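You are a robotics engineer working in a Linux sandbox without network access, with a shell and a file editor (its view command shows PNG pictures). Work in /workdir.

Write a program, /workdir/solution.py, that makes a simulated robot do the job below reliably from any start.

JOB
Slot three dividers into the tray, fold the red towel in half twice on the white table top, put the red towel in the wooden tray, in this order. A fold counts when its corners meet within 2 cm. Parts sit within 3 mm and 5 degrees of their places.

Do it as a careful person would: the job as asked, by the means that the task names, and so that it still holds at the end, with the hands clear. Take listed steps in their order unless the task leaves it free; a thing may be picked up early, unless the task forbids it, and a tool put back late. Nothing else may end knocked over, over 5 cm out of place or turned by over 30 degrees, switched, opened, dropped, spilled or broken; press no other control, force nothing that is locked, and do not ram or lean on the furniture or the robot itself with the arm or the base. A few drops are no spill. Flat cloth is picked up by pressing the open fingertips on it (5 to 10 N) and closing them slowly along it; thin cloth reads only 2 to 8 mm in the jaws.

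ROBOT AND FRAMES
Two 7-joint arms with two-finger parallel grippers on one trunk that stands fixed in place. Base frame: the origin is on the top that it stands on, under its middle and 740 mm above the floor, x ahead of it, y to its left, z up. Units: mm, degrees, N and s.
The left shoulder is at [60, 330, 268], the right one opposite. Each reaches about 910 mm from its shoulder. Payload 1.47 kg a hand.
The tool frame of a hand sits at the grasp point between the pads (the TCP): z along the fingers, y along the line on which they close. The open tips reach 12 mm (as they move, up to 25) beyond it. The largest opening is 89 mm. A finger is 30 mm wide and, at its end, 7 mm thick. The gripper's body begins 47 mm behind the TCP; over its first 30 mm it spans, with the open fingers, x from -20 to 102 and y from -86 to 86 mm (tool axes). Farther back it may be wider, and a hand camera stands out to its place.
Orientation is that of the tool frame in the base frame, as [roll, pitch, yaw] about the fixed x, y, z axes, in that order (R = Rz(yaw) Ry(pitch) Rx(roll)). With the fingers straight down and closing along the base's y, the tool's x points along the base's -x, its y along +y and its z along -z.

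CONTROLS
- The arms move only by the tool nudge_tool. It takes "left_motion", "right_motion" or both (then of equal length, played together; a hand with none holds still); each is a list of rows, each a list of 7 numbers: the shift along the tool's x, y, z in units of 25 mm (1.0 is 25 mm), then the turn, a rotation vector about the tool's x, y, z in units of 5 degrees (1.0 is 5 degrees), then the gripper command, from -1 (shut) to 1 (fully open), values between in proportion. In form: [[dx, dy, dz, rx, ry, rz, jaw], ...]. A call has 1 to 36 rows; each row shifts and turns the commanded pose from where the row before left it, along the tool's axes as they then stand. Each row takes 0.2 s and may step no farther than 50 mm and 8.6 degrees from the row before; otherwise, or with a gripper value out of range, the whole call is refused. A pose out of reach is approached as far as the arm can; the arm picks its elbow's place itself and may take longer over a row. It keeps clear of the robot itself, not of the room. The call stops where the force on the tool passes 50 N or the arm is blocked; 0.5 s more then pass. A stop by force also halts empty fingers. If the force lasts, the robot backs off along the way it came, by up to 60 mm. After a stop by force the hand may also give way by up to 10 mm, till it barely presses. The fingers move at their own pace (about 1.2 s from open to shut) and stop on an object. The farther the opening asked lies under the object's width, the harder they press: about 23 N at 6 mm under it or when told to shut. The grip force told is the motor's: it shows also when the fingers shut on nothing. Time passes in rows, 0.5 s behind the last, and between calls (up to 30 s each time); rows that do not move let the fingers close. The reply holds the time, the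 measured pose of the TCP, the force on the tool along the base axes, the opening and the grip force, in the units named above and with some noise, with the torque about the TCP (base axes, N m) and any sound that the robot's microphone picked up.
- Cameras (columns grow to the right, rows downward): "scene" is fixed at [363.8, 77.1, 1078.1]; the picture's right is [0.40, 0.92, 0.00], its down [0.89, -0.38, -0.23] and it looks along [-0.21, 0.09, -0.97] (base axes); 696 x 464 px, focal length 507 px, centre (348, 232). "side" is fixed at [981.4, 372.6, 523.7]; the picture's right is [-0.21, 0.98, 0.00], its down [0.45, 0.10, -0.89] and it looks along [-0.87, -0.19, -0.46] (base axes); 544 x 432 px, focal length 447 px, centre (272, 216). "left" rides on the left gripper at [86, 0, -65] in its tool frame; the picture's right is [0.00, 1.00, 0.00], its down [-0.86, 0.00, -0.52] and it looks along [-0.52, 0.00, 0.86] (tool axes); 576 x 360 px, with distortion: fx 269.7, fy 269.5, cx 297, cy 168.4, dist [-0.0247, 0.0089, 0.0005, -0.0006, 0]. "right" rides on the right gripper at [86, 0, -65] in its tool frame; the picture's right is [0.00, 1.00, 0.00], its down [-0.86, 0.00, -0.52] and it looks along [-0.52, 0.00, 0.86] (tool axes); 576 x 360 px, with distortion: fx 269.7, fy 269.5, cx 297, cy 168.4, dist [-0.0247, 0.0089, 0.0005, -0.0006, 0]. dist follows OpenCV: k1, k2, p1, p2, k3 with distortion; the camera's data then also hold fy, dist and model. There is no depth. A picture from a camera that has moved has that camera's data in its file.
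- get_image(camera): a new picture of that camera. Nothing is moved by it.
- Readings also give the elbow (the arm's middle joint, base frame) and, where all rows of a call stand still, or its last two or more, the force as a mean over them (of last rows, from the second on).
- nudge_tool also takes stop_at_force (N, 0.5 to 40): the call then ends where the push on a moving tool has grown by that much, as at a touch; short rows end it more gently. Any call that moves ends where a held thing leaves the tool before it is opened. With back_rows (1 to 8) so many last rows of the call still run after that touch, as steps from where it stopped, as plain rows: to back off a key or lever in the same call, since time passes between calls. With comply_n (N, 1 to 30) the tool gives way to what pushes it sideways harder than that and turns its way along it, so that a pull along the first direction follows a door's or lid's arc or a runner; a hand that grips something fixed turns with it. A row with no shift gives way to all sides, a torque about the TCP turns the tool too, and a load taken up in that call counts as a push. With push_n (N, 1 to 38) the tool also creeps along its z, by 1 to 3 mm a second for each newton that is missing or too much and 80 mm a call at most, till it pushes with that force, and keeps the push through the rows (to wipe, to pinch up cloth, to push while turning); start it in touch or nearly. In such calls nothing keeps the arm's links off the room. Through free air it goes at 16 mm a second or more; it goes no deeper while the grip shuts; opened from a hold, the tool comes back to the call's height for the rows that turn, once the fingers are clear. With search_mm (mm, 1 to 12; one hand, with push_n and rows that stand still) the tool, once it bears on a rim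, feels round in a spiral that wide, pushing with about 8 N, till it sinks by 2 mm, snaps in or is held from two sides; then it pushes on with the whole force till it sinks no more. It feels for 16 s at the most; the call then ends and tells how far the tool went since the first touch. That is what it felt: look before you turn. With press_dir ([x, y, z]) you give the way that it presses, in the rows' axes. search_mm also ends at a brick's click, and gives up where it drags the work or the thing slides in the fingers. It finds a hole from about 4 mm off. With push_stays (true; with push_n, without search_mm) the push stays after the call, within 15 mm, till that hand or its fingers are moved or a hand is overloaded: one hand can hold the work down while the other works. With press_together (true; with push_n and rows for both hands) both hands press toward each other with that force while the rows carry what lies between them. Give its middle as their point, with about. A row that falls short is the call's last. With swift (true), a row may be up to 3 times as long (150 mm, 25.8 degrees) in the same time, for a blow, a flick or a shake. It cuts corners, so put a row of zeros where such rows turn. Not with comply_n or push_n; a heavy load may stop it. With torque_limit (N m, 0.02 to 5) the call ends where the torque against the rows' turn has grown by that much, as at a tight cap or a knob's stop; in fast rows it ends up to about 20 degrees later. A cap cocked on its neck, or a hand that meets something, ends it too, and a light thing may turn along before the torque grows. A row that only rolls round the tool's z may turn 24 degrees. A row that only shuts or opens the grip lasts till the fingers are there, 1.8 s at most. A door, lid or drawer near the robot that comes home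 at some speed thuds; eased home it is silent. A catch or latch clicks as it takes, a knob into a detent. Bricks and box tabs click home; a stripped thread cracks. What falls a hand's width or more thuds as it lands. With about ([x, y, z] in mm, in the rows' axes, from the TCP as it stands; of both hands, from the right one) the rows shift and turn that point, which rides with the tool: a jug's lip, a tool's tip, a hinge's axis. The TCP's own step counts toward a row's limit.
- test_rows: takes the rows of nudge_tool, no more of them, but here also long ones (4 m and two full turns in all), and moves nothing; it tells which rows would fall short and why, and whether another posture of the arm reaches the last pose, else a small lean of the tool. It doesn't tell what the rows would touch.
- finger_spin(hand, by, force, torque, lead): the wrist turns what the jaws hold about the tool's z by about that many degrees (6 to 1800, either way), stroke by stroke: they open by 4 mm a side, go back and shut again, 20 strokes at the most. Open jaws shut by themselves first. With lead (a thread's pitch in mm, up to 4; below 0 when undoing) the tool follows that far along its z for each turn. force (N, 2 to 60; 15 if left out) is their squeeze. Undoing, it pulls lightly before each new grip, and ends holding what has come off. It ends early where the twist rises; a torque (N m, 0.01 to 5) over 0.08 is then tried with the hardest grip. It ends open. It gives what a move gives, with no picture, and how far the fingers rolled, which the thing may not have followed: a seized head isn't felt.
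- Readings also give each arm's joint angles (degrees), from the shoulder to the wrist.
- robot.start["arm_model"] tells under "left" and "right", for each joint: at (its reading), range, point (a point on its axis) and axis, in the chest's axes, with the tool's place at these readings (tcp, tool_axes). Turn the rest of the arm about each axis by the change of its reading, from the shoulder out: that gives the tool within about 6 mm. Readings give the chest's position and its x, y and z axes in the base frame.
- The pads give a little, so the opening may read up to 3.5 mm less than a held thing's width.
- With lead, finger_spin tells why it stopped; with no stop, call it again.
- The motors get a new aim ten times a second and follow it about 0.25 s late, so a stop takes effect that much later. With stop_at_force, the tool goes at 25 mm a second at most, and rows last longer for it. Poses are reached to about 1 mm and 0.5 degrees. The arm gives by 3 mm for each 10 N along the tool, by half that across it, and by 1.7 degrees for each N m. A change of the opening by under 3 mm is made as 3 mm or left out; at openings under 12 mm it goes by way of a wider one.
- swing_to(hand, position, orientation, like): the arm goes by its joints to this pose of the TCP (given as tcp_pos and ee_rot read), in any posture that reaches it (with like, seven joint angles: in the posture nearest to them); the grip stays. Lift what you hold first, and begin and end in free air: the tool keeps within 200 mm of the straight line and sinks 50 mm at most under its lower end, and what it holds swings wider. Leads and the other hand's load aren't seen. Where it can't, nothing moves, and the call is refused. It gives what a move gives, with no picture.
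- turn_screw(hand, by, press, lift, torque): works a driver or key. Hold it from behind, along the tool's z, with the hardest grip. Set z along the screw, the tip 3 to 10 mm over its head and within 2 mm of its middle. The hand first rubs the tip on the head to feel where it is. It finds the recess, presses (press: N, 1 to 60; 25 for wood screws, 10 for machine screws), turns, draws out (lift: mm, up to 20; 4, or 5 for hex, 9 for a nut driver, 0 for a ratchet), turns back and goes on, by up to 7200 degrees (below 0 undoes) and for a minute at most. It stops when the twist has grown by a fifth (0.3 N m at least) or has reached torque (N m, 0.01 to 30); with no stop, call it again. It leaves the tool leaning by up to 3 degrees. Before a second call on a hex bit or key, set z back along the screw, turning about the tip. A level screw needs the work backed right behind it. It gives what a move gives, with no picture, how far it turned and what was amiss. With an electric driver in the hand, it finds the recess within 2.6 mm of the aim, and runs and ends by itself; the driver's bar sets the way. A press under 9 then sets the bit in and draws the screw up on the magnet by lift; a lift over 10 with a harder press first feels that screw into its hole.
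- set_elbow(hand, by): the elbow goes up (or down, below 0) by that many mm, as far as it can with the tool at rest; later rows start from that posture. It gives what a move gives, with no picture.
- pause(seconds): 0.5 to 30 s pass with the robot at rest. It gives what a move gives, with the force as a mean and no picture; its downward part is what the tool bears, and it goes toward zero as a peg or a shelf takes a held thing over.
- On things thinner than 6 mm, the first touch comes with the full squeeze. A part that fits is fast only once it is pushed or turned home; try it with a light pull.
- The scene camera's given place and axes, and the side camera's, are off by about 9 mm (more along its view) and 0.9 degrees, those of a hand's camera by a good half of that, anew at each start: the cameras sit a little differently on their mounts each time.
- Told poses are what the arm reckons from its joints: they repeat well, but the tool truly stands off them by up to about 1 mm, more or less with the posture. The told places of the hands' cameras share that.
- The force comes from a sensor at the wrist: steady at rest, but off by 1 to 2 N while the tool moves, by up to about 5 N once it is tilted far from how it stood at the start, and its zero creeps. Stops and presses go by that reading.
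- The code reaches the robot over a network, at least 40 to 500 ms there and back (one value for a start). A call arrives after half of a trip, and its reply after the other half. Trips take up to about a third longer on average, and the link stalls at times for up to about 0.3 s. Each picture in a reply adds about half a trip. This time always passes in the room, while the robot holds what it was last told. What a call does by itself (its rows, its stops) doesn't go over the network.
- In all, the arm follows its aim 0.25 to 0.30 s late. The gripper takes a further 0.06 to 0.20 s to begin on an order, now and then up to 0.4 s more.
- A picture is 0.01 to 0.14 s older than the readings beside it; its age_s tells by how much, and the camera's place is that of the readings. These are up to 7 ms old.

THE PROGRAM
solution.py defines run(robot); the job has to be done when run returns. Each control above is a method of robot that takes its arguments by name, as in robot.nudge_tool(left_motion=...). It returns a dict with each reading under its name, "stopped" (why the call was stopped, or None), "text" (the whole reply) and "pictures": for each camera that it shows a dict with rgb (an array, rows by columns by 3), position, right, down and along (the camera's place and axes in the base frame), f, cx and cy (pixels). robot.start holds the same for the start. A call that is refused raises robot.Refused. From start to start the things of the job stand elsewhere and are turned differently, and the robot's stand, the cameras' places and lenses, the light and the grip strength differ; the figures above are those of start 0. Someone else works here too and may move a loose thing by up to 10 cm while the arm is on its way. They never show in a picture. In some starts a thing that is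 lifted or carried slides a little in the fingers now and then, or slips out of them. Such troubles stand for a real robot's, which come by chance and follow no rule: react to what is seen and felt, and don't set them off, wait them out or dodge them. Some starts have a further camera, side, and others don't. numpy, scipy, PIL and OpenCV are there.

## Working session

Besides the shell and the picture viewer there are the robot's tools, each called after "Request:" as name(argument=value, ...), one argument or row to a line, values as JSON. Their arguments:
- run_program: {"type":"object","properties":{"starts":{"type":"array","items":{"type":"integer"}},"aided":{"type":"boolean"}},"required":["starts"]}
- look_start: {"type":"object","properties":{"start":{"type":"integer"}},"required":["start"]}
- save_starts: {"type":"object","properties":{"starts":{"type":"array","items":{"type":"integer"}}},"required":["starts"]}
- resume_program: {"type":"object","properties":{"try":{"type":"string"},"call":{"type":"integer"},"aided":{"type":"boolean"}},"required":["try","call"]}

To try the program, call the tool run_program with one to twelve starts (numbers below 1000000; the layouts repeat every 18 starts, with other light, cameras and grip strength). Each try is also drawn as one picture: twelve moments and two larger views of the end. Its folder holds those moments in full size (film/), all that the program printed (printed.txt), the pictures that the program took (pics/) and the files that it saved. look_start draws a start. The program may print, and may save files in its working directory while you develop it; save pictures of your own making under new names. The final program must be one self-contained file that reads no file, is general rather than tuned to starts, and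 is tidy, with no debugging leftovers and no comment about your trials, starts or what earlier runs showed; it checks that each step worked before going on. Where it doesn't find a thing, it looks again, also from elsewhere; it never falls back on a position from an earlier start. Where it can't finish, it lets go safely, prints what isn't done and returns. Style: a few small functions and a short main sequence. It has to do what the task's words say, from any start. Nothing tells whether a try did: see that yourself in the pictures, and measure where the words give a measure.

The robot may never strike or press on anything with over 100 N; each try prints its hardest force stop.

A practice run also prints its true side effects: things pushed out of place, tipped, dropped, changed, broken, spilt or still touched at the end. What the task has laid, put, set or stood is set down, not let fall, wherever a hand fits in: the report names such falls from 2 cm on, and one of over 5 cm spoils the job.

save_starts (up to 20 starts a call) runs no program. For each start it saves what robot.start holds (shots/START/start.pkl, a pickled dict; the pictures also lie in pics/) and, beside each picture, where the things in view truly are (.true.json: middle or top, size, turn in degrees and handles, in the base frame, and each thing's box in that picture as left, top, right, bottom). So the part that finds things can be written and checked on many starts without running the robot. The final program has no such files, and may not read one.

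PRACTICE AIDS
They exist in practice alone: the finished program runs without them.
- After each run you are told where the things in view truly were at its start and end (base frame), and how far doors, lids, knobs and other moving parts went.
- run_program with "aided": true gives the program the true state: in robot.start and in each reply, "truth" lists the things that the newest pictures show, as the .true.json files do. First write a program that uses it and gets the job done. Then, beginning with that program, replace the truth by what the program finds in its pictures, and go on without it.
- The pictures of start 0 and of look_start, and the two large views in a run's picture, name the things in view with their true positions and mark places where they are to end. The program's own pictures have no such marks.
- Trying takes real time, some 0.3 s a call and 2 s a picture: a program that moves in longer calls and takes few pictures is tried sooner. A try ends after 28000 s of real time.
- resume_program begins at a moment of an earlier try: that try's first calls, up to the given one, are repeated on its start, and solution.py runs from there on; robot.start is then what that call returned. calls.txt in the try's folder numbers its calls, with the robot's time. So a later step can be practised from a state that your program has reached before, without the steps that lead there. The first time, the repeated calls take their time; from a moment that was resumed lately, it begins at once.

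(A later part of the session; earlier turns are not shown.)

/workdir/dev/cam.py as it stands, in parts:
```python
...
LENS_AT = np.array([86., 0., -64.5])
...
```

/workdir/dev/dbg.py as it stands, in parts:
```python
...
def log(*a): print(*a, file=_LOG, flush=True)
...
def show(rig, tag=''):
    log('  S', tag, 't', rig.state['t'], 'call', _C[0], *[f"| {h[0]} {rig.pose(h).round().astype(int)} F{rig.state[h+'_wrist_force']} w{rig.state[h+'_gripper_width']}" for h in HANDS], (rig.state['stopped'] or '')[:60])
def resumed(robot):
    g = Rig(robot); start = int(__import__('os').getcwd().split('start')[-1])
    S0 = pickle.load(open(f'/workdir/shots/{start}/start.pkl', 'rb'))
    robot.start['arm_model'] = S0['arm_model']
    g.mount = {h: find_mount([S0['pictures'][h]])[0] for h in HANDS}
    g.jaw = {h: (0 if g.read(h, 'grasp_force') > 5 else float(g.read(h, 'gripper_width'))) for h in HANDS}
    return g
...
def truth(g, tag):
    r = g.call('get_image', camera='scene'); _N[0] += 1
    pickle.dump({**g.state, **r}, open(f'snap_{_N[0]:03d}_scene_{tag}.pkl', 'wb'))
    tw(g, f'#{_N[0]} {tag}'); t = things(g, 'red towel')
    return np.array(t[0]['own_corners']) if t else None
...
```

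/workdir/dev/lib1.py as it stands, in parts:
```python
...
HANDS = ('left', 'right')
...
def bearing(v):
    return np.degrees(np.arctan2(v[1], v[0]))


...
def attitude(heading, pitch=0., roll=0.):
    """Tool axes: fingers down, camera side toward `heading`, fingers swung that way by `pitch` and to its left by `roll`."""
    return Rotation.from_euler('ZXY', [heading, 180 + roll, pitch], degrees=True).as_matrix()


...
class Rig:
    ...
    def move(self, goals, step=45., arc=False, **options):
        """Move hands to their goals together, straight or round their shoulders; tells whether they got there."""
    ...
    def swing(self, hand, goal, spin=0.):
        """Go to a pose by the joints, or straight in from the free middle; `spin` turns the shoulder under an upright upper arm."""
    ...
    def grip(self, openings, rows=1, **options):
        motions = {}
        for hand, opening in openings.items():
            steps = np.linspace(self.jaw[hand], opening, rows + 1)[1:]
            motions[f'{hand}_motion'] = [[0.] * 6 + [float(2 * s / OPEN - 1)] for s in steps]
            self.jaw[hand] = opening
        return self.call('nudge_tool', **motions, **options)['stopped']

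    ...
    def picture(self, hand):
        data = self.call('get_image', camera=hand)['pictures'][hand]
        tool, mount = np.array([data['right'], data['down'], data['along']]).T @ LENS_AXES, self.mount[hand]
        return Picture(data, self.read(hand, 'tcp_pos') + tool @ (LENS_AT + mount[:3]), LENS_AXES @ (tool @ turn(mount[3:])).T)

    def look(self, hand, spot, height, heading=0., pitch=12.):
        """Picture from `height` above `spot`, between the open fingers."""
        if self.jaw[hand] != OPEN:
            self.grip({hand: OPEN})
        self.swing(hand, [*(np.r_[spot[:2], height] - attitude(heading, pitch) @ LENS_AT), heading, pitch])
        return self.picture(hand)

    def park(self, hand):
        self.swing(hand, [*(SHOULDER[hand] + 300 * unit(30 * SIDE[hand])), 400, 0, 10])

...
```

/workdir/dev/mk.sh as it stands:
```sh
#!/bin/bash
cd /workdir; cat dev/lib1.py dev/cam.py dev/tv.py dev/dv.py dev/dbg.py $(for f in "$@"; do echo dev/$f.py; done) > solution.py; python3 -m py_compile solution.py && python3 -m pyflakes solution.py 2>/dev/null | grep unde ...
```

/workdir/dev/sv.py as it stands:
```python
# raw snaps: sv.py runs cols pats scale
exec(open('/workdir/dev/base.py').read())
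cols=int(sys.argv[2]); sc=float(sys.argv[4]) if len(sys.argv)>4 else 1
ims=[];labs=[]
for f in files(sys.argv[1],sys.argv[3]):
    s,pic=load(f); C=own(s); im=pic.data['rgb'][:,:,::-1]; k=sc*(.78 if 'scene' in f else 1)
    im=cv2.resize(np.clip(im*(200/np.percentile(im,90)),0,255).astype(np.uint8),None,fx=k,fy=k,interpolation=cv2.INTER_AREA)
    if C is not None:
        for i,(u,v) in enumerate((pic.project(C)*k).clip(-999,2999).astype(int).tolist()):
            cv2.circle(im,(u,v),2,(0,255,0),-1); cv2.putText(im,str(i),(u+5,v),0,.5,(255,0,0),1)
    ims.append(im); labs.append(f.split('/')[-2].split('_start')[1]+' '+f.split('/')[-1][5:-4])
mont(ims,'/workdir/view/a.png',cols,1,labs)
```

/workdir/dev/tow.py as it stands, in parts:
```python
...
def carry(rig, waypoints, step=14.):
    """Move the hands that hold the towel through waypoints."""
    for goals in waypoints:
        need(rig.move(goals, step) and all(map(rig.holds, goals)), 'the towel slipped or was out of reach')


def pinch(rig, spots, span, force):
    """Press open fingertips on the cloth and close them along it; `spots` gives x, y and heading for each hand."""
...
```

Request:
resume_program(
  try="040_start8",
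  call=169,
  aided=true,
)

```text
start 8: the program ran to its end; ended at 381 s after 38 calls; force stops 0; side effects: none; picture: runs/067_start8/film.png
truly, at the start (base frame, mm): tray divider middle [262.0, -159.0, 30.0], turned 145.0 degrees; tray divider middle [284.0, -126.0, 30.0], turned 145.0 degrees; tray divider middle [307.0, -93.0, 30.0], turned 145.0 degrees; red towel middle [210.0, 162.0, 20.0], its own corners [[270.0, 258.0, 1.0], [165.0, 260.0, 3.0], [83.0, 53.0, 1.0], [297.0, 104.0, 1.0]], 28% lying open; white table top top [100.0, 200.0, 0.0], turned 90.0 degrees; wooden tray top [274.0, 550.0, 6.0], turned 90.0 degrees; wooden tray middle [222.0, 550.0, 20.0], turned 90.0 degrees; slotted block middle [284.0, -126.0, 11.0], turned 145.0 degrees
truly, at the end (base frame, mm): tray divider middle [262.0, -159.0, 30.0], turned 145.0 degrees; tray divider middle [284.0, -126.0, 30.0], turned 145.0 degrees; tray divider middle [307.0, -93.0, 30.0], turned 145.0 degrees; red towel middle [306.0, 165.0, 7.0], its own corners [[408.0, 100.0, 5.0], [423.0, 123.0, 12.0], [372.0, 46.0, 1.0], [403.0, 116.0, 3.0]], 29% lying open; white table top top [100.0, 200.0, 0.0], turned 90.0 degrees; wooden tray top [274.0, 550.0, 6.0], turned 90.0 degrees; slotted block middle [284.0, -126.0, 11.0], turned 145.0 degrees
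```

```bash
cd /workdir; cat runs/067_start8/log.txt | cut -c1-250; python3 dev/sv.py '067*' 4 right,left 0.7
```

```text
  S pinched t 340.1 call 8 | l [ 212   14   43 -135    0   -1] F[3.5, 0.1, 0.3] w5.9 | r [400   8  46 -46   0   0] F[-3.4, 0.2, 0.0] w5.6 
True
  T #1 pinched t 340.1 call 9 ([[409, -3, 19], [415, 286, 1], [413, 296, 1], [403, 6, 22]], 0.43, 44.0, 'spread', 299)
  T #2 pinched t 340.1 call 10 ([[409, -3, 19], [415, 286, 1], [413, 296, 1], [403, 6, 22]], 0.43, 45.0, 'spread', 299)
  T #3 pinched t 340.1 call 11 ([[409, -3, 19], [415, 286, 1], [413, 296, 1], [403, 6, 22]], 0.43, 45.0, 'spread', 299)
  T #4 hang t 348.0 call 16 ([[406, -24, 334], [400, -21, 85], [376, -9, 38], [399, -17, 337]], 0.08, 359.0, 'spread', 299)
  T #5 up t 355.8 call 20 ([[406, 189, 141], [421, 132, 12], [369, 57, 1], [399, 197, 144]], 0.27, 167.0, 'spread', 202)
  T #6 up t 355.8 call 21 ([[406, 189, 141], [421, 132, 12], [369, 57, 1], [399, 197, 145]], 0.26, 167.0, 'spread', 203)
  T #7 short t 361.9 call 24 ([[407, 155, 49], [420, 131, 12], [368, 58, 1], [400, 162, 52]], 0.3, 74.0, 'spread', 120)
  T #8 short t 361.9 call 25 ([[407, 155, 49], [420, 131, 12], [368, 58, 1], [400, 162, 52]], 0.3, 74.0, 'spread', 120)
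  T #9 laid t 364.7 call 27 ([[406, 103, 9], [423, 121, 13], [371, 46, 1], [399, 110, 12]], 0.28, 36.0, 'spread', 92)
  T #10 laid t 364.7 call 28 ([[406, 103, 9], [423, 121, 13], [371, 46, 1], [399, 110, 12]], 0.28, 36.0, 'spread', 92)
  S  t 364.7 call 28 | l [ 220  112   37 -135    0    0] F[0.1, 1.1, 3.3] w3.6 | r [398 112  36 -45   0   0] F[-0.6, 0.2, 0.8] w3.6 
  T #11 open t 367.3 call 30 ([[408, 100, 5], [426, 122, 11], [372, 46, 1], [403, 116, 3]], 0.29, 36.0, 'spread', 93)
  T #12 open t 367.3 call 31 ([[408, 100, 5], [426, 122, 11], [372, 46, 1], [403, 116, 3]], 0.29, 36.0, 'spread', 93)
  T #13 run t 380.9 call 38 ([[408, 100, 5], [423, 123, 12], [372, 46, 1], [403, 116, 3]], 0.29, 36.0, 'spread', 93)
```

View /workdir/view/a.png

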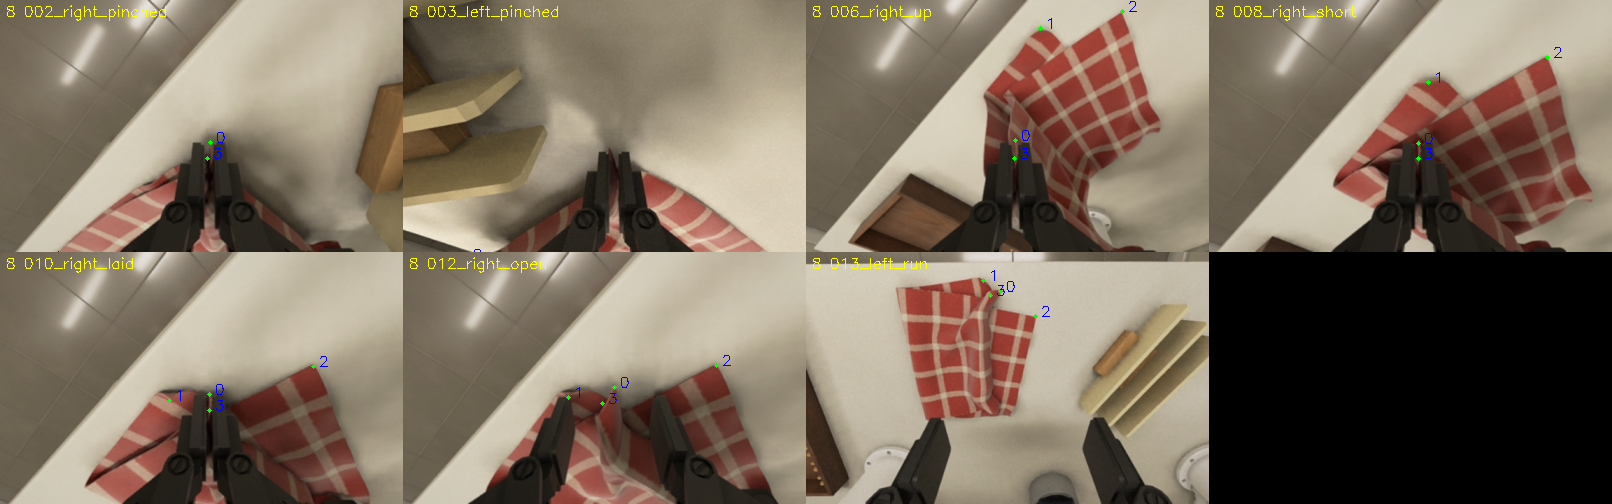

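```bash
cd /workdir; ls runs/067_start8/film runs/067_start8/pics | head -60; cat runs/067_start8/calls.txt | tail -40 | cut -c1-80 | awk 'NR%3==0'
```

```text
runs/067_start8/film:
00_315s.png
01_339s.png
02_339s.png
03_340s.png
04_348s.png
05_356s.png
06_356s.png
07_362s.png
08_365s.png
09_367s.png
10_367s.png
11_381s.png

runs/067_start8/pics:
207_left.json
207_left.png
217_scene.json
217_scene.png
218_right.json
218_right.png
219_left.json
219_left.png
224_scene.json
224_scene.png
228_scene.json
228_scene.png
229_right.json
229_right.png
232_scene.json
232_scene.png
233_right.json
233_right.png
235_scene.json
235_scene.png
236_right.json
236_right.png
238_scene.json
238_scene.png
239_right.json
239_right.png
246_left.json
246_left.png
170 318.4 s swing_to
173 324.4 s nudge_tool
176 338.8 s nudge_tool
179 340.4 s get_image
182 344.7 s nudge_tool
185 348.2 s get_image
188 355.8 s nudge_tool
191 359.0 s nudge_tool
194 362.1 s get_image
197 364.9 s get_image
200 367.5 s get_image
203 373.9 s swing_to
206 380.9 s swing_to
```

View /workdir/runs/067_start8/film.png

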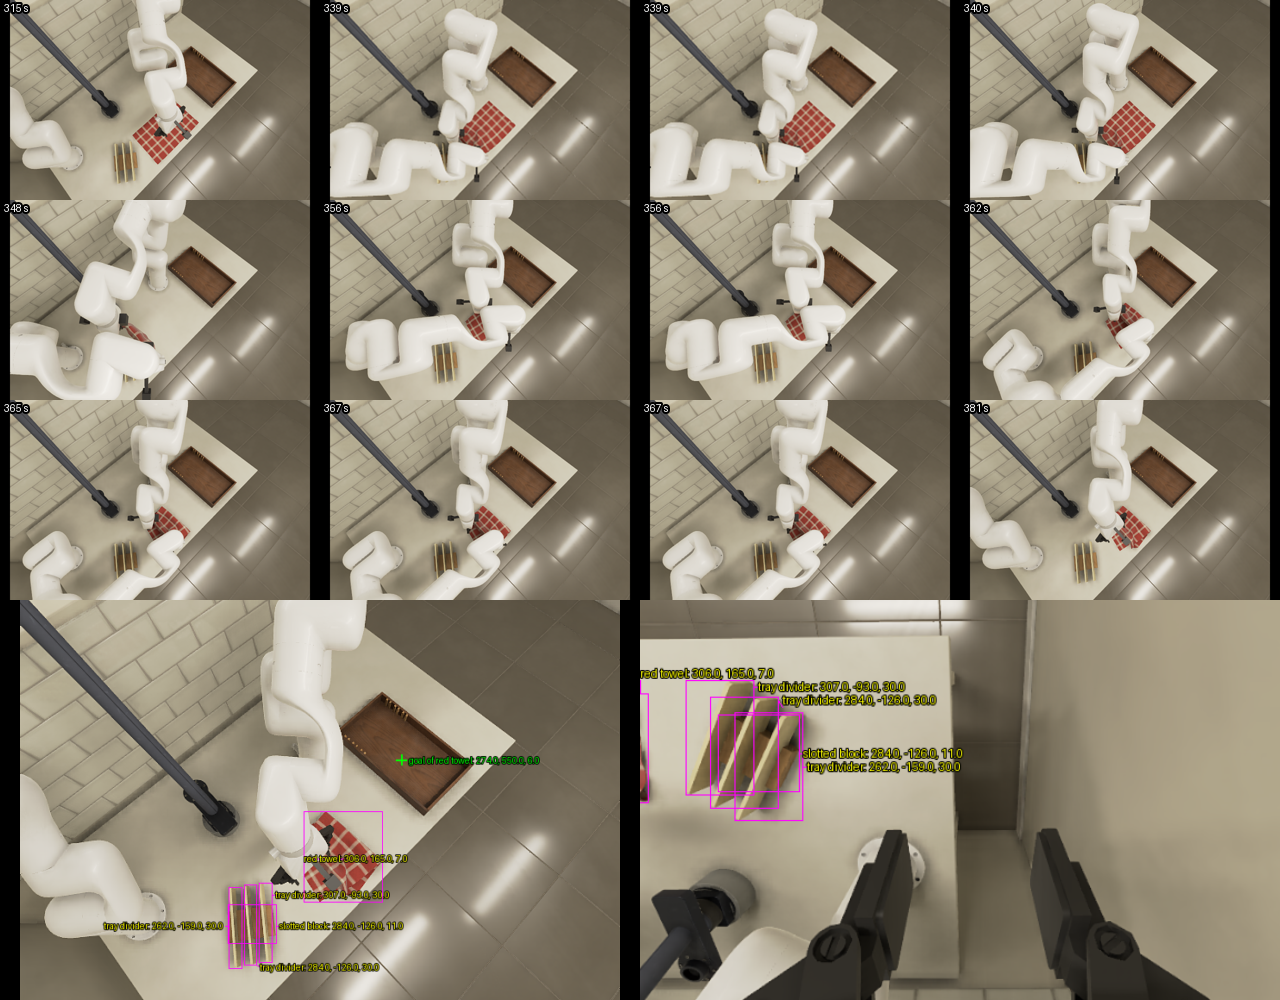

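```bash
cd /workdir; cat > dev/xr.py <<'E'
def watch(rig, hand, target, tag, eye):
    v = np.array(target, float) - eye
    heading = bearing(v) + 180
    pitch = -(np.degrees(np.arctan2(np.hypot(*v[:2]), -v[2])) - 31)
    rig.swing(hand, [*(eye - attitude(heading, pitch) @ LENS_AT), heading, pitch])
    return rig.picture(hand, tag)
@guarded
def run(robot):
    rig = resumed(robot); rig.truth = robot.start.get('truth', [])
    side = 1; near, far = HANDS[::side]
    log(pinch(rig, {near: [410, 110, 45]}, 64, 7)); truth(rig, 'pinched')
    rig.picture(near, 'pinched')
    def at(x, y, z, h=42, pitch=0): return {near: [x, y * side, z, h * side, pitch]}
    carry(rig, [at(390, 120, 140), at(340, 200, 310), at(290, 330, 315)], 20)
    watch(rig, far, [290, 330, 170], 'hang', np.array([480., 30, 300]))
    rig.park(far)
    carry(rig, [at(215, 420, 310), at(190, 480, 275), at(230, 510, 205)], 14)
    truth(rig, 'touch'); rig.picture(near, 'touch')
    carry(rig, [at(300, 565, 110), at(360, 608, 40)], 10)
    truth(rig, 'laid'); rig.picture(near, 'laid'); show(rig)
    rig.grip({near: 30}, 3)
    rig.move(at(360, 608, 100), 15)
    rig.look(near, [310, 560], 280)
E
dev/mk.sh tow xr
```

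```text
(no output)
```

Request:
resume_program(
  try="046_start8",
  call=196,
  aided=true,
)

```text
start 8: the program ran to its end; ended at 423 s after 30 calls; force stops 0; side effects: none; picture: runs/068_start8/film.png
truly, at the start (base frame, mm): tray divider middle [262.0, -159.0, 30.0], turned 145.0 degrees; tray divider middle [284.0, -126.0, 30.0], turned 145.0 degrees; tray divider middle [307.0, -93.0, 30.0], turned 145.0 degrees; red towel middle [210.0, 162.0, 20.0], its own corners [[270.0, 258.0, 1.0], [165.0, 260.0, 3.0], [83.0, 53.0, 1.0], [297.0, 104.0, 1.0]], 28% lying open; white table top top [100.0, 200.0, 0.0], turned 90.0 degrees; wooden tray top [274.0, 550.0, 6.0], turned 90.0 degrees; wooden tray middle [222.0, 550.0, 20.0], turned 90.0 degrees; slotted block middle [284.0, -126.0, 11.0], turned 145.0 degrees
truly, at the end (base frame, mm): tray divider middle [266.0, -165.0, 30.0], turned 147.0 degrees; tray divider middle [288.0, -131.0, 30.0], turned 147.0 degrees; tray divider middle [314.0, -100.0, 30.0], turned 147.0 degrees; red towel middle [271.0, 438.0, 26.0], its own corners [[286.0, 426.0, 4.0], [378.0, 622.0, 8.0], [347.0, 356.0, 11.0], [318.0, 353.0, 1.0]], 25% lying open; white table top top [100.0, 200.0, 0.0], turned 90.0 degrees; wooden tray top [275.0, 550.0, 6.0], turned 90.0 degrees; wooden tray middle [222.0, 550.0, 20.0], turned 90.0 degrees
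```

```bash
cd /workdir; cat runs/068_start8/log.txt | cut -c1-250; python3 dev/sv.py '068*' 4 right,left,scene_laid 0.7
```

```text
  S pinched t 383.8 call 6 | l [408 111  44  45   0   0] F[0.3, 0.3, -0.2] w11.2 | r [ 320 -480  400    0   10    0] F[-0.1, 0.0, 0.8] w39.5 
True
  T #1 pinched t 383.8 call 7 ([[426, 127, 1], [426, 121, 37], [431, 129, 35], [423, 129, 13]], 0.24, 43.0, 'spread', 36)
  T #2 pinched t 383.8 call 8 ([[426, 127, 1], [426, 121, 38], [431, 129, 35], [423, 129, 13]], 0.24, 43.0, 'spread', 37)
  T #3 hang t 396.1 call 14 ([[345, 324, 33], [307, 340, 304], [402, 265, 10], [373, 264, 1]], 0.17, 312.0, 'spread', 319)
ELBOW nudge_tool left [-179.9, 403.1, 429.0] [9, -65, -35, 144, -25, 103, 33]
ELBOW nudge_tool left [-164.8, 415.0, 442.8] [11, -60, -45, 151, -35, 86, 32]
  T #4 touch t 407.6 call 20 ([[273, 425, 3], [247, 525, 199], [345, 366, 11], [317, 358, 1]], 0.24, 209.0, 'spread', 268)
  T #5 touch t 407.6 call 21 ([[273, 425, 3], [247, 525, 199], [345, 366, 11], [317, 358, 1]], 0.24, 209.0, 'spread', 268)
  T #6 laid t 414.0 call 24 ([[286, 427, 5], [378, 622, 36], [347, 356, 11], [318, 353, 1]], 0.24, 73.0, 'spread', 277)
  T #7 laid t 414.0 call 25 ([[286, 427, 5], [378, 622, 36], [347, 356, 11], [318, 353, 1]], 0.24, 73.0, 'spread', 277)
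  S  t 414.0 call 25 | l [360 608  40  42   0   0] F[0.2, 0.1, 1.7] w3.1 | r [ 320 -480  400    0   10    0] F[-0.5, 0.0, 0.6] w39.5 
  T #8 run t 422.8 call 30 ([[286, 426, 4], [378, 622, 8], [347, 356, 11], [318, 353, 1]], 0.25, 71.0, 'spread', 275)
```

```bash
cd /workdir; for d in runs/048* runs/049* runs/059*; do echo "--- $d"; grep -E '^  T|^  S' $d/log.txt | sed -E "s/ t [0-9.]+ call [0-9]+//; s/, /,/g" | cut -c1-130 | head -9; ls $d | grep snap | head -12| tr '\n' ' '; done; python3 dev/sv.py '048*,049*,059*' 4 _left,_right 0.7
```

```text
--- runs/048_start8
  T #1 run ([[428,111,1],[431,101,6],[437,117,4],[426,119,4]],0.26,23.0)
  S over | l [322   6 120   0   0   0] F[0.7,0.5,0.5] w88.5 | r [ 320 -480  400    0   10    0] F[-0.5,0.0,0.9] w39.5 
  S touch | l [322   7  26   0   0   0] F[0.8,0.2,1.9] w53.5 | r [ 320 -480  400    0   10    0] F[-0.4,0.2,0.7] w39.5 stopped in 
  S pressed | l [322   7  25   0   0   0] F[0.8,0.9,6.1] w54.0 | r [ 320 -480  400    0   10    0] F[-0.6,0.3,0.9] w39.5 
  S pinched | l [322   8  42   0   0   0] F[0.7,0.5,-0.5] w3.6 | r [ 320 -480  400    0   10    0] F[-0.5,0.2,0.9] w39.5 
  T #2 pinched ([[426,112,1],[431,102,6],[435,119,5],[423,121,5]],0.23,48.0)
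  T #3 up ([[394,109,68],[384,120,111],[390,121,87],[391,131,62]],0.08,251.0)
  S up | l [322 121 260   0   0   0] F[0.4,0.1,-0.6] w3.6 | r [ 320 -480  400    0   10    0] F[-0.7,0.3,0.6] w39.5 
  T #4 hang ([[395,112,68],[385,121,111],[391,122,87],[391,133,62]],0.08,251.0)
snap_001_left_run.pkl snap_002_scene_pinched.pkl snap_003_scene_up.pkl snap_004_right_hang.pkl snap_005_right_hang.pkl snap_006_scene_up.pkl snap_007_scene_over.pkl snap_008_scene_laid.pkl snap_009_left_laid.pkl snap_010_left_run.pkl --- runs/049_start8
  T #1 run ([[428,111,1],[431,101,6],[437,117,4],[426,119,4]],0.26,23.0)
  S over | l [322  11 120   0   0   0] F[0.5,0.5,0.8] w88.5 | r [ 320 -480  400    0   10    0] F[-0.4,0.2,0.6] w39.5 
  S touch | l [323  12  22   0   0   0] F[0.5,0.3,1.7] w69.7 | r [ 320 -480  400    0   10    0] F[-0.7,0.1,0.7] w39.5 stopped in 
  S pressed | l [323  12  22   0   0   0] F[0.4,0.7,4.4] w70.0 | r [ 320 -480  400    0   10    0] F[-0.4,-0.1,0.6] w39.5 
  S pinched | l [321  13  42   0   0   0] F[0.8,0.5,-0.3] w6.4 | r [ 320 -480  400    0   10    0] F[-0.6,0.1,0.6] w39.5 
  T #2 pinched ([[429,93,1],[432,83,6],[439,99,6],[427,101,5]],0.21,50.0)
  T #3 up ([[400,135,120],[401,147,136],[409,150,111],[398,140,125]],0.1,267.0)
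  S up | l [322 120 260   0   0   0] F[0.6,0.2,-0.3] w6.4 | r [ 320 -480  400    0   10    0] F[-0.5,0.1,0.6] w39.5 
  T #4 hang ([[399,136,120],[401,148,136],[409,152,111],[398,142,125]],0.1,267.0)
snap_001_left_run.pkl snap_002_scene_pinched.pkl snap_003_scene_up.pkl snap_004_right_hang.pkl snap_005_right_hang.pkl snap_006_scene_up.pkl snap_007_scene_over.pkl snap_008_scene_laid.pkl snap_009_left_laid.pkl snap_010_left_run.pkl --- runs/059_start8
  T #1 begin ([[415,-11,2],[416,312,1],[414,321,1],[415,-6,1]],0.51,9.0,'spread',332)
  T #2 secondfold ([[415,-11,2],[416,312,1],[414,321,1],[415,-6,1]],0.51,9.0,'spread',332)
  S pinched | l [ 215  154   46 -180    0    0] F[0.7,-0.1,0.0] w3.6 | r [408 152  43   0   0   0] F[-0.2,0.2,0.0] w3.9 
  T #3 fourfold ([[406,187,51],[404,196,57],[401,194,32],[397,196,53]],0.07,211.0,'spread',25)
  T #4 fold2 ([[410,148,1],[410,166,1],[403,188,1],[408,154,4]],0.28,17.0,'spread',40)
  T #5 squareup ([[410,148,1],[410,166,1],[403,188,1],[408,154,4]],0.28,17.0,'spread',40)
  S touch 29.6 | l [377 137  30   0   0   0] F[0.1,0.1,1.8] w0.0 | r [ 320 -480  400    0   10    0] F[-0.4,-0.2,0.6] w40.0 stoppe
  T #6 squareup ([[407,172,1],[403,194,1],[395,211,1],[405,178,4]],0.29,16.0,'spread',40)
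  S touch 29.5 | l [375 158  30   0   0   0] F[0.4,0.7,1.9] w0.0 | r [ 320 -480  400    0   10    0] F[-0.1,-0.2,0.6] w40.0 stoppe
snap_001_scene_begin.pkl snap_002_left_secondfold.pkl snap_003_scene_fourfold.pkl snap_004_scene_fold2.pkl snap_005_left_squareup.pkl snap_006_left_squareup.pkl snap_007_left_squareup.pkl snap_008_scene_pushed.pkl snap_009_scene_pushed.pkl snap_010_left_squareup.pkl snap_011_left_squareup.pkl snap_012_left_squareup.pkl 
```

```bash
cd /workdir; for d in runs/048* runs/049*; do grep -E '^  T' $d/log.txt | sed -E "s/ t [0-9.]+ call [0-9]+//; s/, /,/g" | cut -c1-130 | tail -4; done; python3 dev/sv.py '048*,049*' 4 _left_laid,_right,010_left 0.7
```

```text
  T #7 over ([[346,623,18],[333,634,59],[341,636,36],[337,646,11]],0.09,203.0)
  T #8 laid ([[348,591,7],[320,578,12],[335,597,11],[329,623,13]],0.15,92.0)
  T #9 laid ([[348,591,7],[320,578,12],[335,597,11],[329,623,13]],0.15,92.0)
  T #10 run ([[348,591,7],[320,578,12],[334,597,11],[329,623,13]],0.16,93.0)
  T #7 over ([[336,491,18],[335,502,32],[344,506,7],[332,497,23]],0.1,175.0)
  T #8 laid ([[365,509,7],[354,576,7],[368,511,7],[356,517,9]],0.16,55.0)
  T #9 laid ([[365,509,7],[354,576,7],[368,511,7],[356,517,9]],0.16,55.0)
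  T #10 run ([[365,508,7],[354,576,7],[368,511,7],[356,517,9]],0.17,53.0)
```

View /workdir/view/a.png

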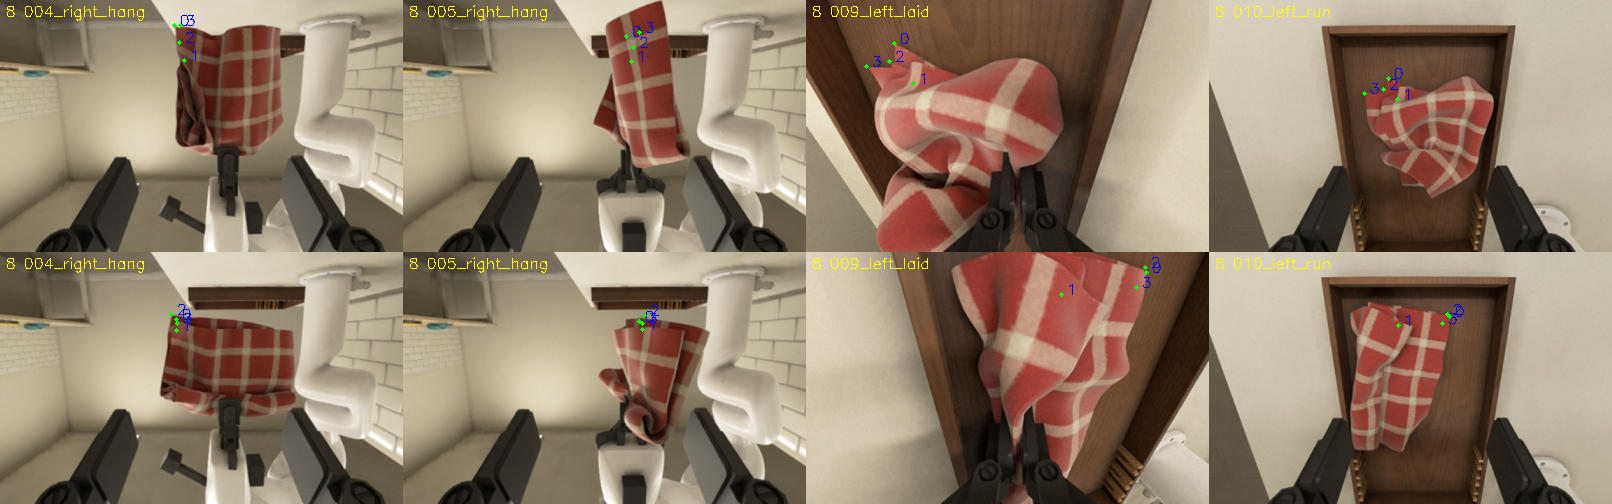

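```bash
cd /workdir; ls runs/043_start8 | head -20; grep -l "variant()" dev/x*.py; cat dev/x10.py; for r in 043 044 045 046 064; do grep -vE '^  T' runs/${r}_start8/log.txt | cut -c1-230 | head -9; done
```

```text
calls.txt
film
film.png
log.txt
pics
printed.txt
snap_001_left_run.pkl
snap_002_scene_pinched.pkl
snap_003_scene_up.pkl
snap_004_scene_up.pkl
snap_005_scene_laid.pkl
snap_006_right_laid.pkl
snap_007_left_run.pkl
solution.py
dev/x10.py
dev/x12.py
dev/x13.py
def pinch2(rig, poses, span, force):
    at = lambda z: {hand: [*pose[:2], z, *pose[2:]] for hand, pose in poses.items()}
    for hand in poses:
        rig.jaw[hand] = span
        rig.swing(hand, at(120)[hand]); show(rig, 'over')
    rig.move(at(45), step=25)
    rig.move(at(8), step=4, stop_at_force=4); show(rig, 'touch')
    shut = {hand: 0 for hand in poses}
    rig.grip({hand: span for hand in poses}, 4, push_n=force); show(rig, 'pressed')
    if rig.grip(shut, 14, push_n=force):
        rig.grip(shut, 3, push_n=force)
    rig.move(at(45), step=8); show(rig, 'pinched')

@guarded
def run(robot):
    rig = resumed(robot); side = (1 if START % 18 in (0, 3, 8, 9, 10, 13, 17) else -1)
    near, far = HANDS[::side]
    pic = rig.look(near, [380, 150 * side], 380, 0, 5)
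    o = towel_outline(pic); (cx, cy), (w, h), a = cv2.minAreaRect(o.astype(np.float32)); log('rect', cx, cy, w, h, a)
    x0, x1 = o[:, 0].min(), o[:, 0].max(); y = (o[:, 1].min() + o[:, 1].max()) / 2; log(x0, x1, y)
    x0, x1 = cx - 107, cx + 107
    v = variant()
    span, force, inset, edge = [(89, 16, 18, 0), (68, 10, 18, 0), (56, 8, 12, 1), (89, 6, 6, 0)][v]
    H = (-90 * side, 90 * side) if edge else (180, 0)
    pinch2(rig, {near: [x0 + max(inset, 12), cy, H[0]], far: [x1 - inset, cy, H[1]]}, span, force); truth(rig, 'pinched')
    a, b = rig.pose(near)[0], rig.pose(far)[0]
    if edge: a, b = a + 20, b - 20
    def at(y, z, roll=0, dx=10):
        if edge: return {near: [a + dx, y, z, H[0], -roll, 0], far: [b + dx, y, z, H[1], roll, 0]}
        return {near: [a + dx, y, z, 180, 0, -roll * side], far: [b + dx, y, z, 0, 0, roll * side]}
    rig.move(at(cy, 210, 0, 0), step=12); show(rig, 'up'); truth(rig, 'up')
    rig.move(at(230 * side, 200), step=12); rig.call('pause', seconds=2.); show(rig, 'up'); truth(rig, 'up')
    glide(rig, [at(75 * side, 115, 10), at(10 * side, 42, 25)], 10); show(rig, 'laid'); truth(rig, 'laid')
    rig.picture(far, 'laid')
    rig.grip({h: 40 for h in HANDS}, 4)
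    rig.move(at(-5 * side, 110, 25), step=12); rig.move(at(10 * side, 200), step=25)
    rig.park(far); rig.grip({near: OPEN}); rig.look(near, [400, 110 * side], 240)
rect 309.0 154.5 214.0 329.0 0.0
202.0 416.0 154.5
VARIANT 0
  S over t 321.0 call 3 | l [220 155 120 180   0   0] F[0.8, 0.4, 0.3] w88.8 | r [ 320 -480  400    0   10    0] F[-0.2, 0.0, 0.4] w59.6 
  S over t 325.3 call 5 | l [220 155 120 180   0   0] F[0.8, 0.4, 0.0] w88.8 | r [399 154 120   0   0   0] F[-0.6, -0.2, 0.5] w59.6 
  S touch t 330.2 call 7 | l [ 221  154   14 -180    0    0] F[0.5, 0.4, 1.9] w88.8 | r [399 156  16   0   0   0] F[-0.3, 0.6, 1.3] w88.8 stopped in row 10 (left hand): the force on the tool changed
  S pressed t 331.9 call 8 | l [222 152  12 180   0   0] F[0.3, 0.5, 11.5] w90.7 | r [400 158  14   0   0   0] F[-0.8, -0.3, 12.1] w90.7 
STOP 401.2 stopped in row 7 (left hand): the held thing left the tool; the commanded pose is now the measured one
  S pinched t 401.2 call 10 | l [ 218  156   32 -180    0    0] F[0.8, 0.3, -0.1] w9.5 | r [397 153  29   0   0   0] F[-0.5, 0.0, 1.6] w12.3 stopped in row 7 (left hand): the held thing left the tool; 
rect 309.13201904296875 153.9594268798828 214.2008056640625 329.0071105957031 0.3607470989227295
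201.06312251191 416.0 154.5
VARIANT 1
  S over t 321.0 call 3 | l [220 154 120 180   0   0] F[0.9, 0.1, 0.4] w88.8 | r [ 320 -480  400    0   10    0] F[-0.2, -0.1, 0.4] w59.6 
  S over t 325.4 call 5 | l [220 154 120 180   0   0] F[1.0, 0.1, 0.1] w88.8 | r [399 154 120   0   0   0] F[-0.5, -0.1, 0.1] w59.6 
  S touch t 330.0 call 7 | l [220 154  21 180   0   0] F[0.6, 0.4, 1.5] w68.0 | r [398 155  23   0   0   0] F[-0.6, 0.2, 1.1] w68.0 stopped in row 8 (left hand): the force on the tool changed 
  S pressed t 331.5 call 8 | l [ 221  153   20 -180    0    0] F[-1.6, 1.2, 10.2] w69.7 | r [399 156  22   0   0   0] F[-2.0, -0.7, 9.1] w69.2 
  S pinched t 343.8 call 10 | l [ 218  156   41 -180    0    0] F[2.0, 0.3, -0.5] w5.3 | r [396 153  39   0   0   0] F[-2.0, 0.2, 0.2] w4.8 
  S up t 347.6 call 12 | l [219 154 210 180   0   0] F[4.5, 0.4, -0.1] w5.3 | r [397 154 211   0   0   0] F[-3.8, 0.0, -0.6] w4.8 
rect 309.0320739746094 154.45938110351562 213.9584503173828 328.99993896484375 0.027319571003317833
202.0 416.0 154.5
VARIANT 2
  S over t 319.2 call 3 | l [214 155 120 -90   0   0] F[0.7, 0.4, 0.2] w88.8 | r [ 320 -480  400    0   10    0] F[-0.3, 0.2, 0.5] w59.6 
  S over t 323.6 call 5 | l [214 155 120 -90   0   0] F[0.8, 0.7, 0.2] w88.8 | r [404 154 120  90   0   0] F[-0.5, -0.2, 0.0] w59.6 
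  S touch t 328.0 call 7 | l [214 154  24 -90   0   0] F[-0.1, 0.2, 1.3] w56.0 | r [405 155  25  90   0   0] F[-0.4, -0.2, 1.5] w56.0 stopped in row 8 (right hand): the force on the tool changed
  S pressed t 329.5 call 8 | l [216 153  22 -90   0   0] F[1.4, 0.8, 7.1] w57.1 | r [405 156  24  90   0   0] F[-1.9, -1.8, 8.3] w56.8 
  S pinched t 339.2 call 10 | l [215 154  43 -90   0   0] F[13.7, 0.3, -0.6] w11.2 | r [399 154  38  90  -1   1] F[-13.8, 0.0, 0.7] w7.6 
SHORT 342.3 left hand out of reach, approached as far as the arm can: row 11 (row 11: the arm would meet the other arm; short by 11.0 mm and 1.0 degrees)
rect 309.0012512207031 154.49838256835938 213.99838256835938 328.9999694824219 0.001065906137228012
202.0 416.0 154.5
VARIANT 3
  S over t 320.9 call 3 | l [ 214  155  120 -180    0    0] F[0.8, 0.4, 0.1] w88.8 | r [ 320 -480  400    0   10    0] F[-0.1, 0.1, 0.4] w59.6 
  S over t 326.1 call 5 | l [ 214  154  120 -180    0    0] F[0.8, 0.3, 0.0] w88.8 | r [411 153 120   0   0   0] F[-0.7, 0.4, 0.1] w59.6 
  S touch t 331.0 call 7 | l [214 155  15 180   0   0] F[0.4, 0.1, 0.1] w88.8 | r [410 156  16   0   0   0] F[-0.6, 0.6, 1.8] w88.8 stopped in row 10 (right hand): the force on the tool change
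  S pressed t 332.4 call 8 | l [215 154  14 180   0   0] F[-0.3, 0.9, 7.0] w89.3 | r [410 156  16   0   0   0] F[-0.8, -0.2, 5.6] w88.8 
  S pinched t 340.6 call 10 | l [ 213  157   43 -180    1    0] F[0.6, 0.3, -0.4] w3.6 | r [410 153  42   0   0   0] F[-0.9, 0.6, 0.0] w4.8 
  S up t 344.4 call 12 | l [ 212  154  210 -180    0    0] F[1.6, 0.0, -0.1] w3.6 | r [409 155 210   0   0   0] F[-0.9, -0.1, 0.0] w4.8 
pressed ('left', array([-140.,  -40.,  -10.]), array([-1.3,  0.5,  8.4]), array([ 16.8, 179.9,  -0.2,   0. ]), array(81.5)) ('right', array([-190.,  -10.,    9.]), array([-0.9, -1.1,  7.7]), array([17.8, -0.1,  0.3,  0. ]), array(
balanced ('left', array([-130.,    0.,    0.]), array([-1. ,  0.5,  8.3]), array([ 16.8, 179.9,  -0.2,   0. ]), array(81.5)) ('right', array([-140.,  -11.,   50.]), array([-0.7, -1. ,  7.6]), array([17.7,  0.3,  0.1, -0.3]), array
balanced ('left', array([-60., -20.,  -0.]), array([-2.2,  0.3,  7.9]), array([ 16.8, 180. ,  -0. ,  -0.3]), array(81.5)) ('right', array([-70., -21.,  30.]), array([-0.8, -0.3,  7.5]), array([17.7,  0.3, -0. , -0.4]), array(81.2)
closing ('left', array([20., -0., 20.]), array([ 0.8, -0.5,  8.9]), array([ 24.5, 179.8,  -0.3,  -0.1]), array(51.5)) ('right', array([100., -19.,   1.]), array([0.4, 0.8, 8.5]), array([25.1,  0.4,  0.5, -0.1]), array(51.5))
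closing ('left', array([90., 50., 10.]), array([-0.7,  0. ,  9.4]), array([ 27. , 179.9,  -0.3,  -0.4]), array(26.3)) ('right', array([-30.,   0.,  -0.]), array([0.8, 1.2, 7.6]), array([27.6, -0.1,  0.1, -0.1]), array(26.))
closing ('left', array([-20.,  20.,  10.]), array([ 0.7, -0.9,  5.5]), array([ 27.3, 179.7,  -0.2,  -0.2]), array(12.9)) ('right', array([-80., -40.,  10.]), array([-0.7, -0.1,  7.3]), array([27.8, -0. ,  0.1, -0.3]), array(7.6))
SHORT 349.7 left hand out of reach, approached as far as the arm can: row 7 (row 7: the arm would meet the other arm; short by 8.0 mm and 1.0 degrees)
Traceback (most recent call last):
  File "solution.py", line 654, in run
```

```bash
cd /workdir; cat > dev/xr.py <<'E'
@guarded
def run(robot):
    rig = resumed(robot); rig.truth = robot.start.get('truth', [])
    side = 1; near, far = HANDS[::side]
    xn, xf = 216., 398.
    def at(y, z, roll=0):
        return {near: [xn, y * side, z, 180, 0, roll * side / 2], far: [xf, y * side, z, 0, 0, -roll * side]}
    log(pinch(rig, {near: [xn, 14, 180], far: [xf, 14, 0]}, 46, 7)); truth(rig, 'pinched')
    carry(rig, [at(5, 100), at(-10, 170)], 14)
    C = truth(rig, 'slid'); rig.picture(far, 'slid')
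    edge = C[1:3, 1].mean()
    carry(rig, [at(edge - 158, 143), at(edge - 85, 80, 15)], 10)
    C = truth(rig, 'short'); rig.picture(far, 'short')
    edge = C[1:3, 1].mean()
    carry(rig, [at(edge - 32, 38, 25)], 8)
    truth(rig, 'laid'); rig.picture(far, 'laid'); show(rig)
    rig.grip(dict.fromkeys(HANDS, 30), 3)
    truth(rig, 'open'); rig.picture(far, 'open')
    rig.move(at(edge - 25, 80, 15), 10)
    truth(rig, 'off'); rig.picture(far, 'off')
    rig.move(at(100, 220))
    rig.park(far); rig.look(near, [380, 100], 300)
E
dev/mk.sh tow xr
```

```text
(no output)
```

Request:
resume_program(
  try="040_start8",
  call=169,
  aided=true,
)

```text
start 8: the program ran to its end; ended at 373 s after 32 calls; force stops 0; side effects: none; picture: runs/069_start8/film.png
truly, at the start (base frame, mm): tray divider middle [262.0, -159.0, 30.0], turned 145.0 degrees; tray divider middle [284.0, -126.0, 30.0], turned 145.0 degrees; tray divider middle [307.0, -93.0, 30.0], turned 145.0 degrees; red towel middle [210.0, 162.0, 20.0], its own corners [[270.0, 258.0, 1.0], [165.0, 260.0, 3.0], [83.0, 53.0, 1.0], [297.0, 104.0, 1.0]], 28% lying open; white table top top [100.0, 200.0, 0.0], turned 90.0 degrees; wooden tray top [274.0, 550.0, 6.0], turned 90.0 degrees; wooden tray middle [222.0, 550.0, 20.0], turned 90.0 degrees; slotted block middle [284.0, -126.0, 11.0], turned 145.0 degrees
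truly, at the end (base frame, mm): tray divider middle [262.0, -159.0, 30.0], turned 145.0 degrees; tray divider middle [284.0, -126.0, 30.0], turned 145.0 degrees; tray divider middle [307.0, -93.0, 30.0], turned 145.0 degrees; red towel middle [316.0, 121.0, 5.0], its own corners [[411.0, 194.0, 18.0], [430.0, 189.0, 1.0], [427.0, 200.0, 1.0], [409.0, 167.0, 23.0]], 26% lying open; white table top top [100.0, 200.0, 0.0], turned 90.0 degrees; wooden tray top [274.0, 550.0, 6.0], turned 90.0 degrees; slotted block middle [284.0, -126.0, 11.0], turned 145.0 degrees
```

```bash
cd /workdir; cat runs/069_start8/log.txt | cut -c1-250; python3 dev/sv.py '069*' 3 right,left 0.9
```

```text
  S pinched t 340.0 call 8 | l [ 215   16   45 -180    0    0] F[0.7, 0.2, -0.4] w3.9 | r [398  13  45   0   0   0] F[-0.9, 0.2, -0.1] w9.2 
True
  T #1 pinched t 340.0 call 9 ([[414, 10, 21], [418, 292, 1], [414, 303, 1], [411, 15, 16]], 0.46, 47.0, 'spread', 293)
  T #2 slid t 343.7 call 12 ([[414, -13, 146], [429, 189, 1], [427, 200, 1], [412, -8, 141]], 0.35, 172.0, 'spread', 257)
  T #3 slid t 343.7 call 13 ([[414, -13, 146], [429, 189, 1], [427, 200, 1], [412, -8, 141]], 0.35, 172.0, 'spread', 257)
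  T #4 short t 348.6 call 16 ([[414, 101, 58], [429, 189, 1], [427, 200, 1], [412, 104, 51]], 0.28, 83.0, 'spread', 114)
  T #5 short t 348.6 call 17 ([[414, 101, 58], [429, 189, 1], [427, 200, 1], [412, 104, 51]], 0.28, 83.0, 'spread', 114)
  T #6 laid t 352.4 call 19 ([[414, 150, 18], [429, 189, 1], [427, 200, 1], [412, 149, 12]], 0.26, 41.0, 'spread', 54)
  T #7 laid t 352.4 call 20 ([[414, 150, 18], [429, 189, 1], [427, 200, 1], [412, 149, 12]], 0.26, 41.0, 'spread', 54)
  S  t 352.4 call 20 | l [216 163  38 180   0  13] F[0.2, 0.3, -0.1] w3.9 | r [398 162  38   0   0 -25] F[-0.4, 0.2, 0.2] w8.7 
  T #8 open t 359.4 call 22 ([[406, 153, 34], [429, 189, 1], [427, 200, 1], [411, 148, 19]], 0.26, 34.0, 'spread', 61)
  T #9 open t 359.4 call 23 ([[406, 153, 33], [429, 189, 1], [427, 200, 1], [411, 148, 19]], 0.26, 34.0, 'spread', 60)
  T #10 off t 361.3 call 25 ([[411, 194, 18], [430, 189, 1], [427, 200, 1], [409, 167, 23]], 0.26, 29.0, 'spread', 43)
  T #11 off t 361.3 call 26 ([[411, 194, 18], [430, 189, 1], [427, 200, 1], [409, 167, 23]], 0.26, 29.0, 'spread', 43)
  T #12 run t 372.8 call 32 ([[411, 194, 18], [430, 189, 1], [427, 200, 1], [409, 167, 23]], 0.26, 29.0, 'spread', 43)
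```

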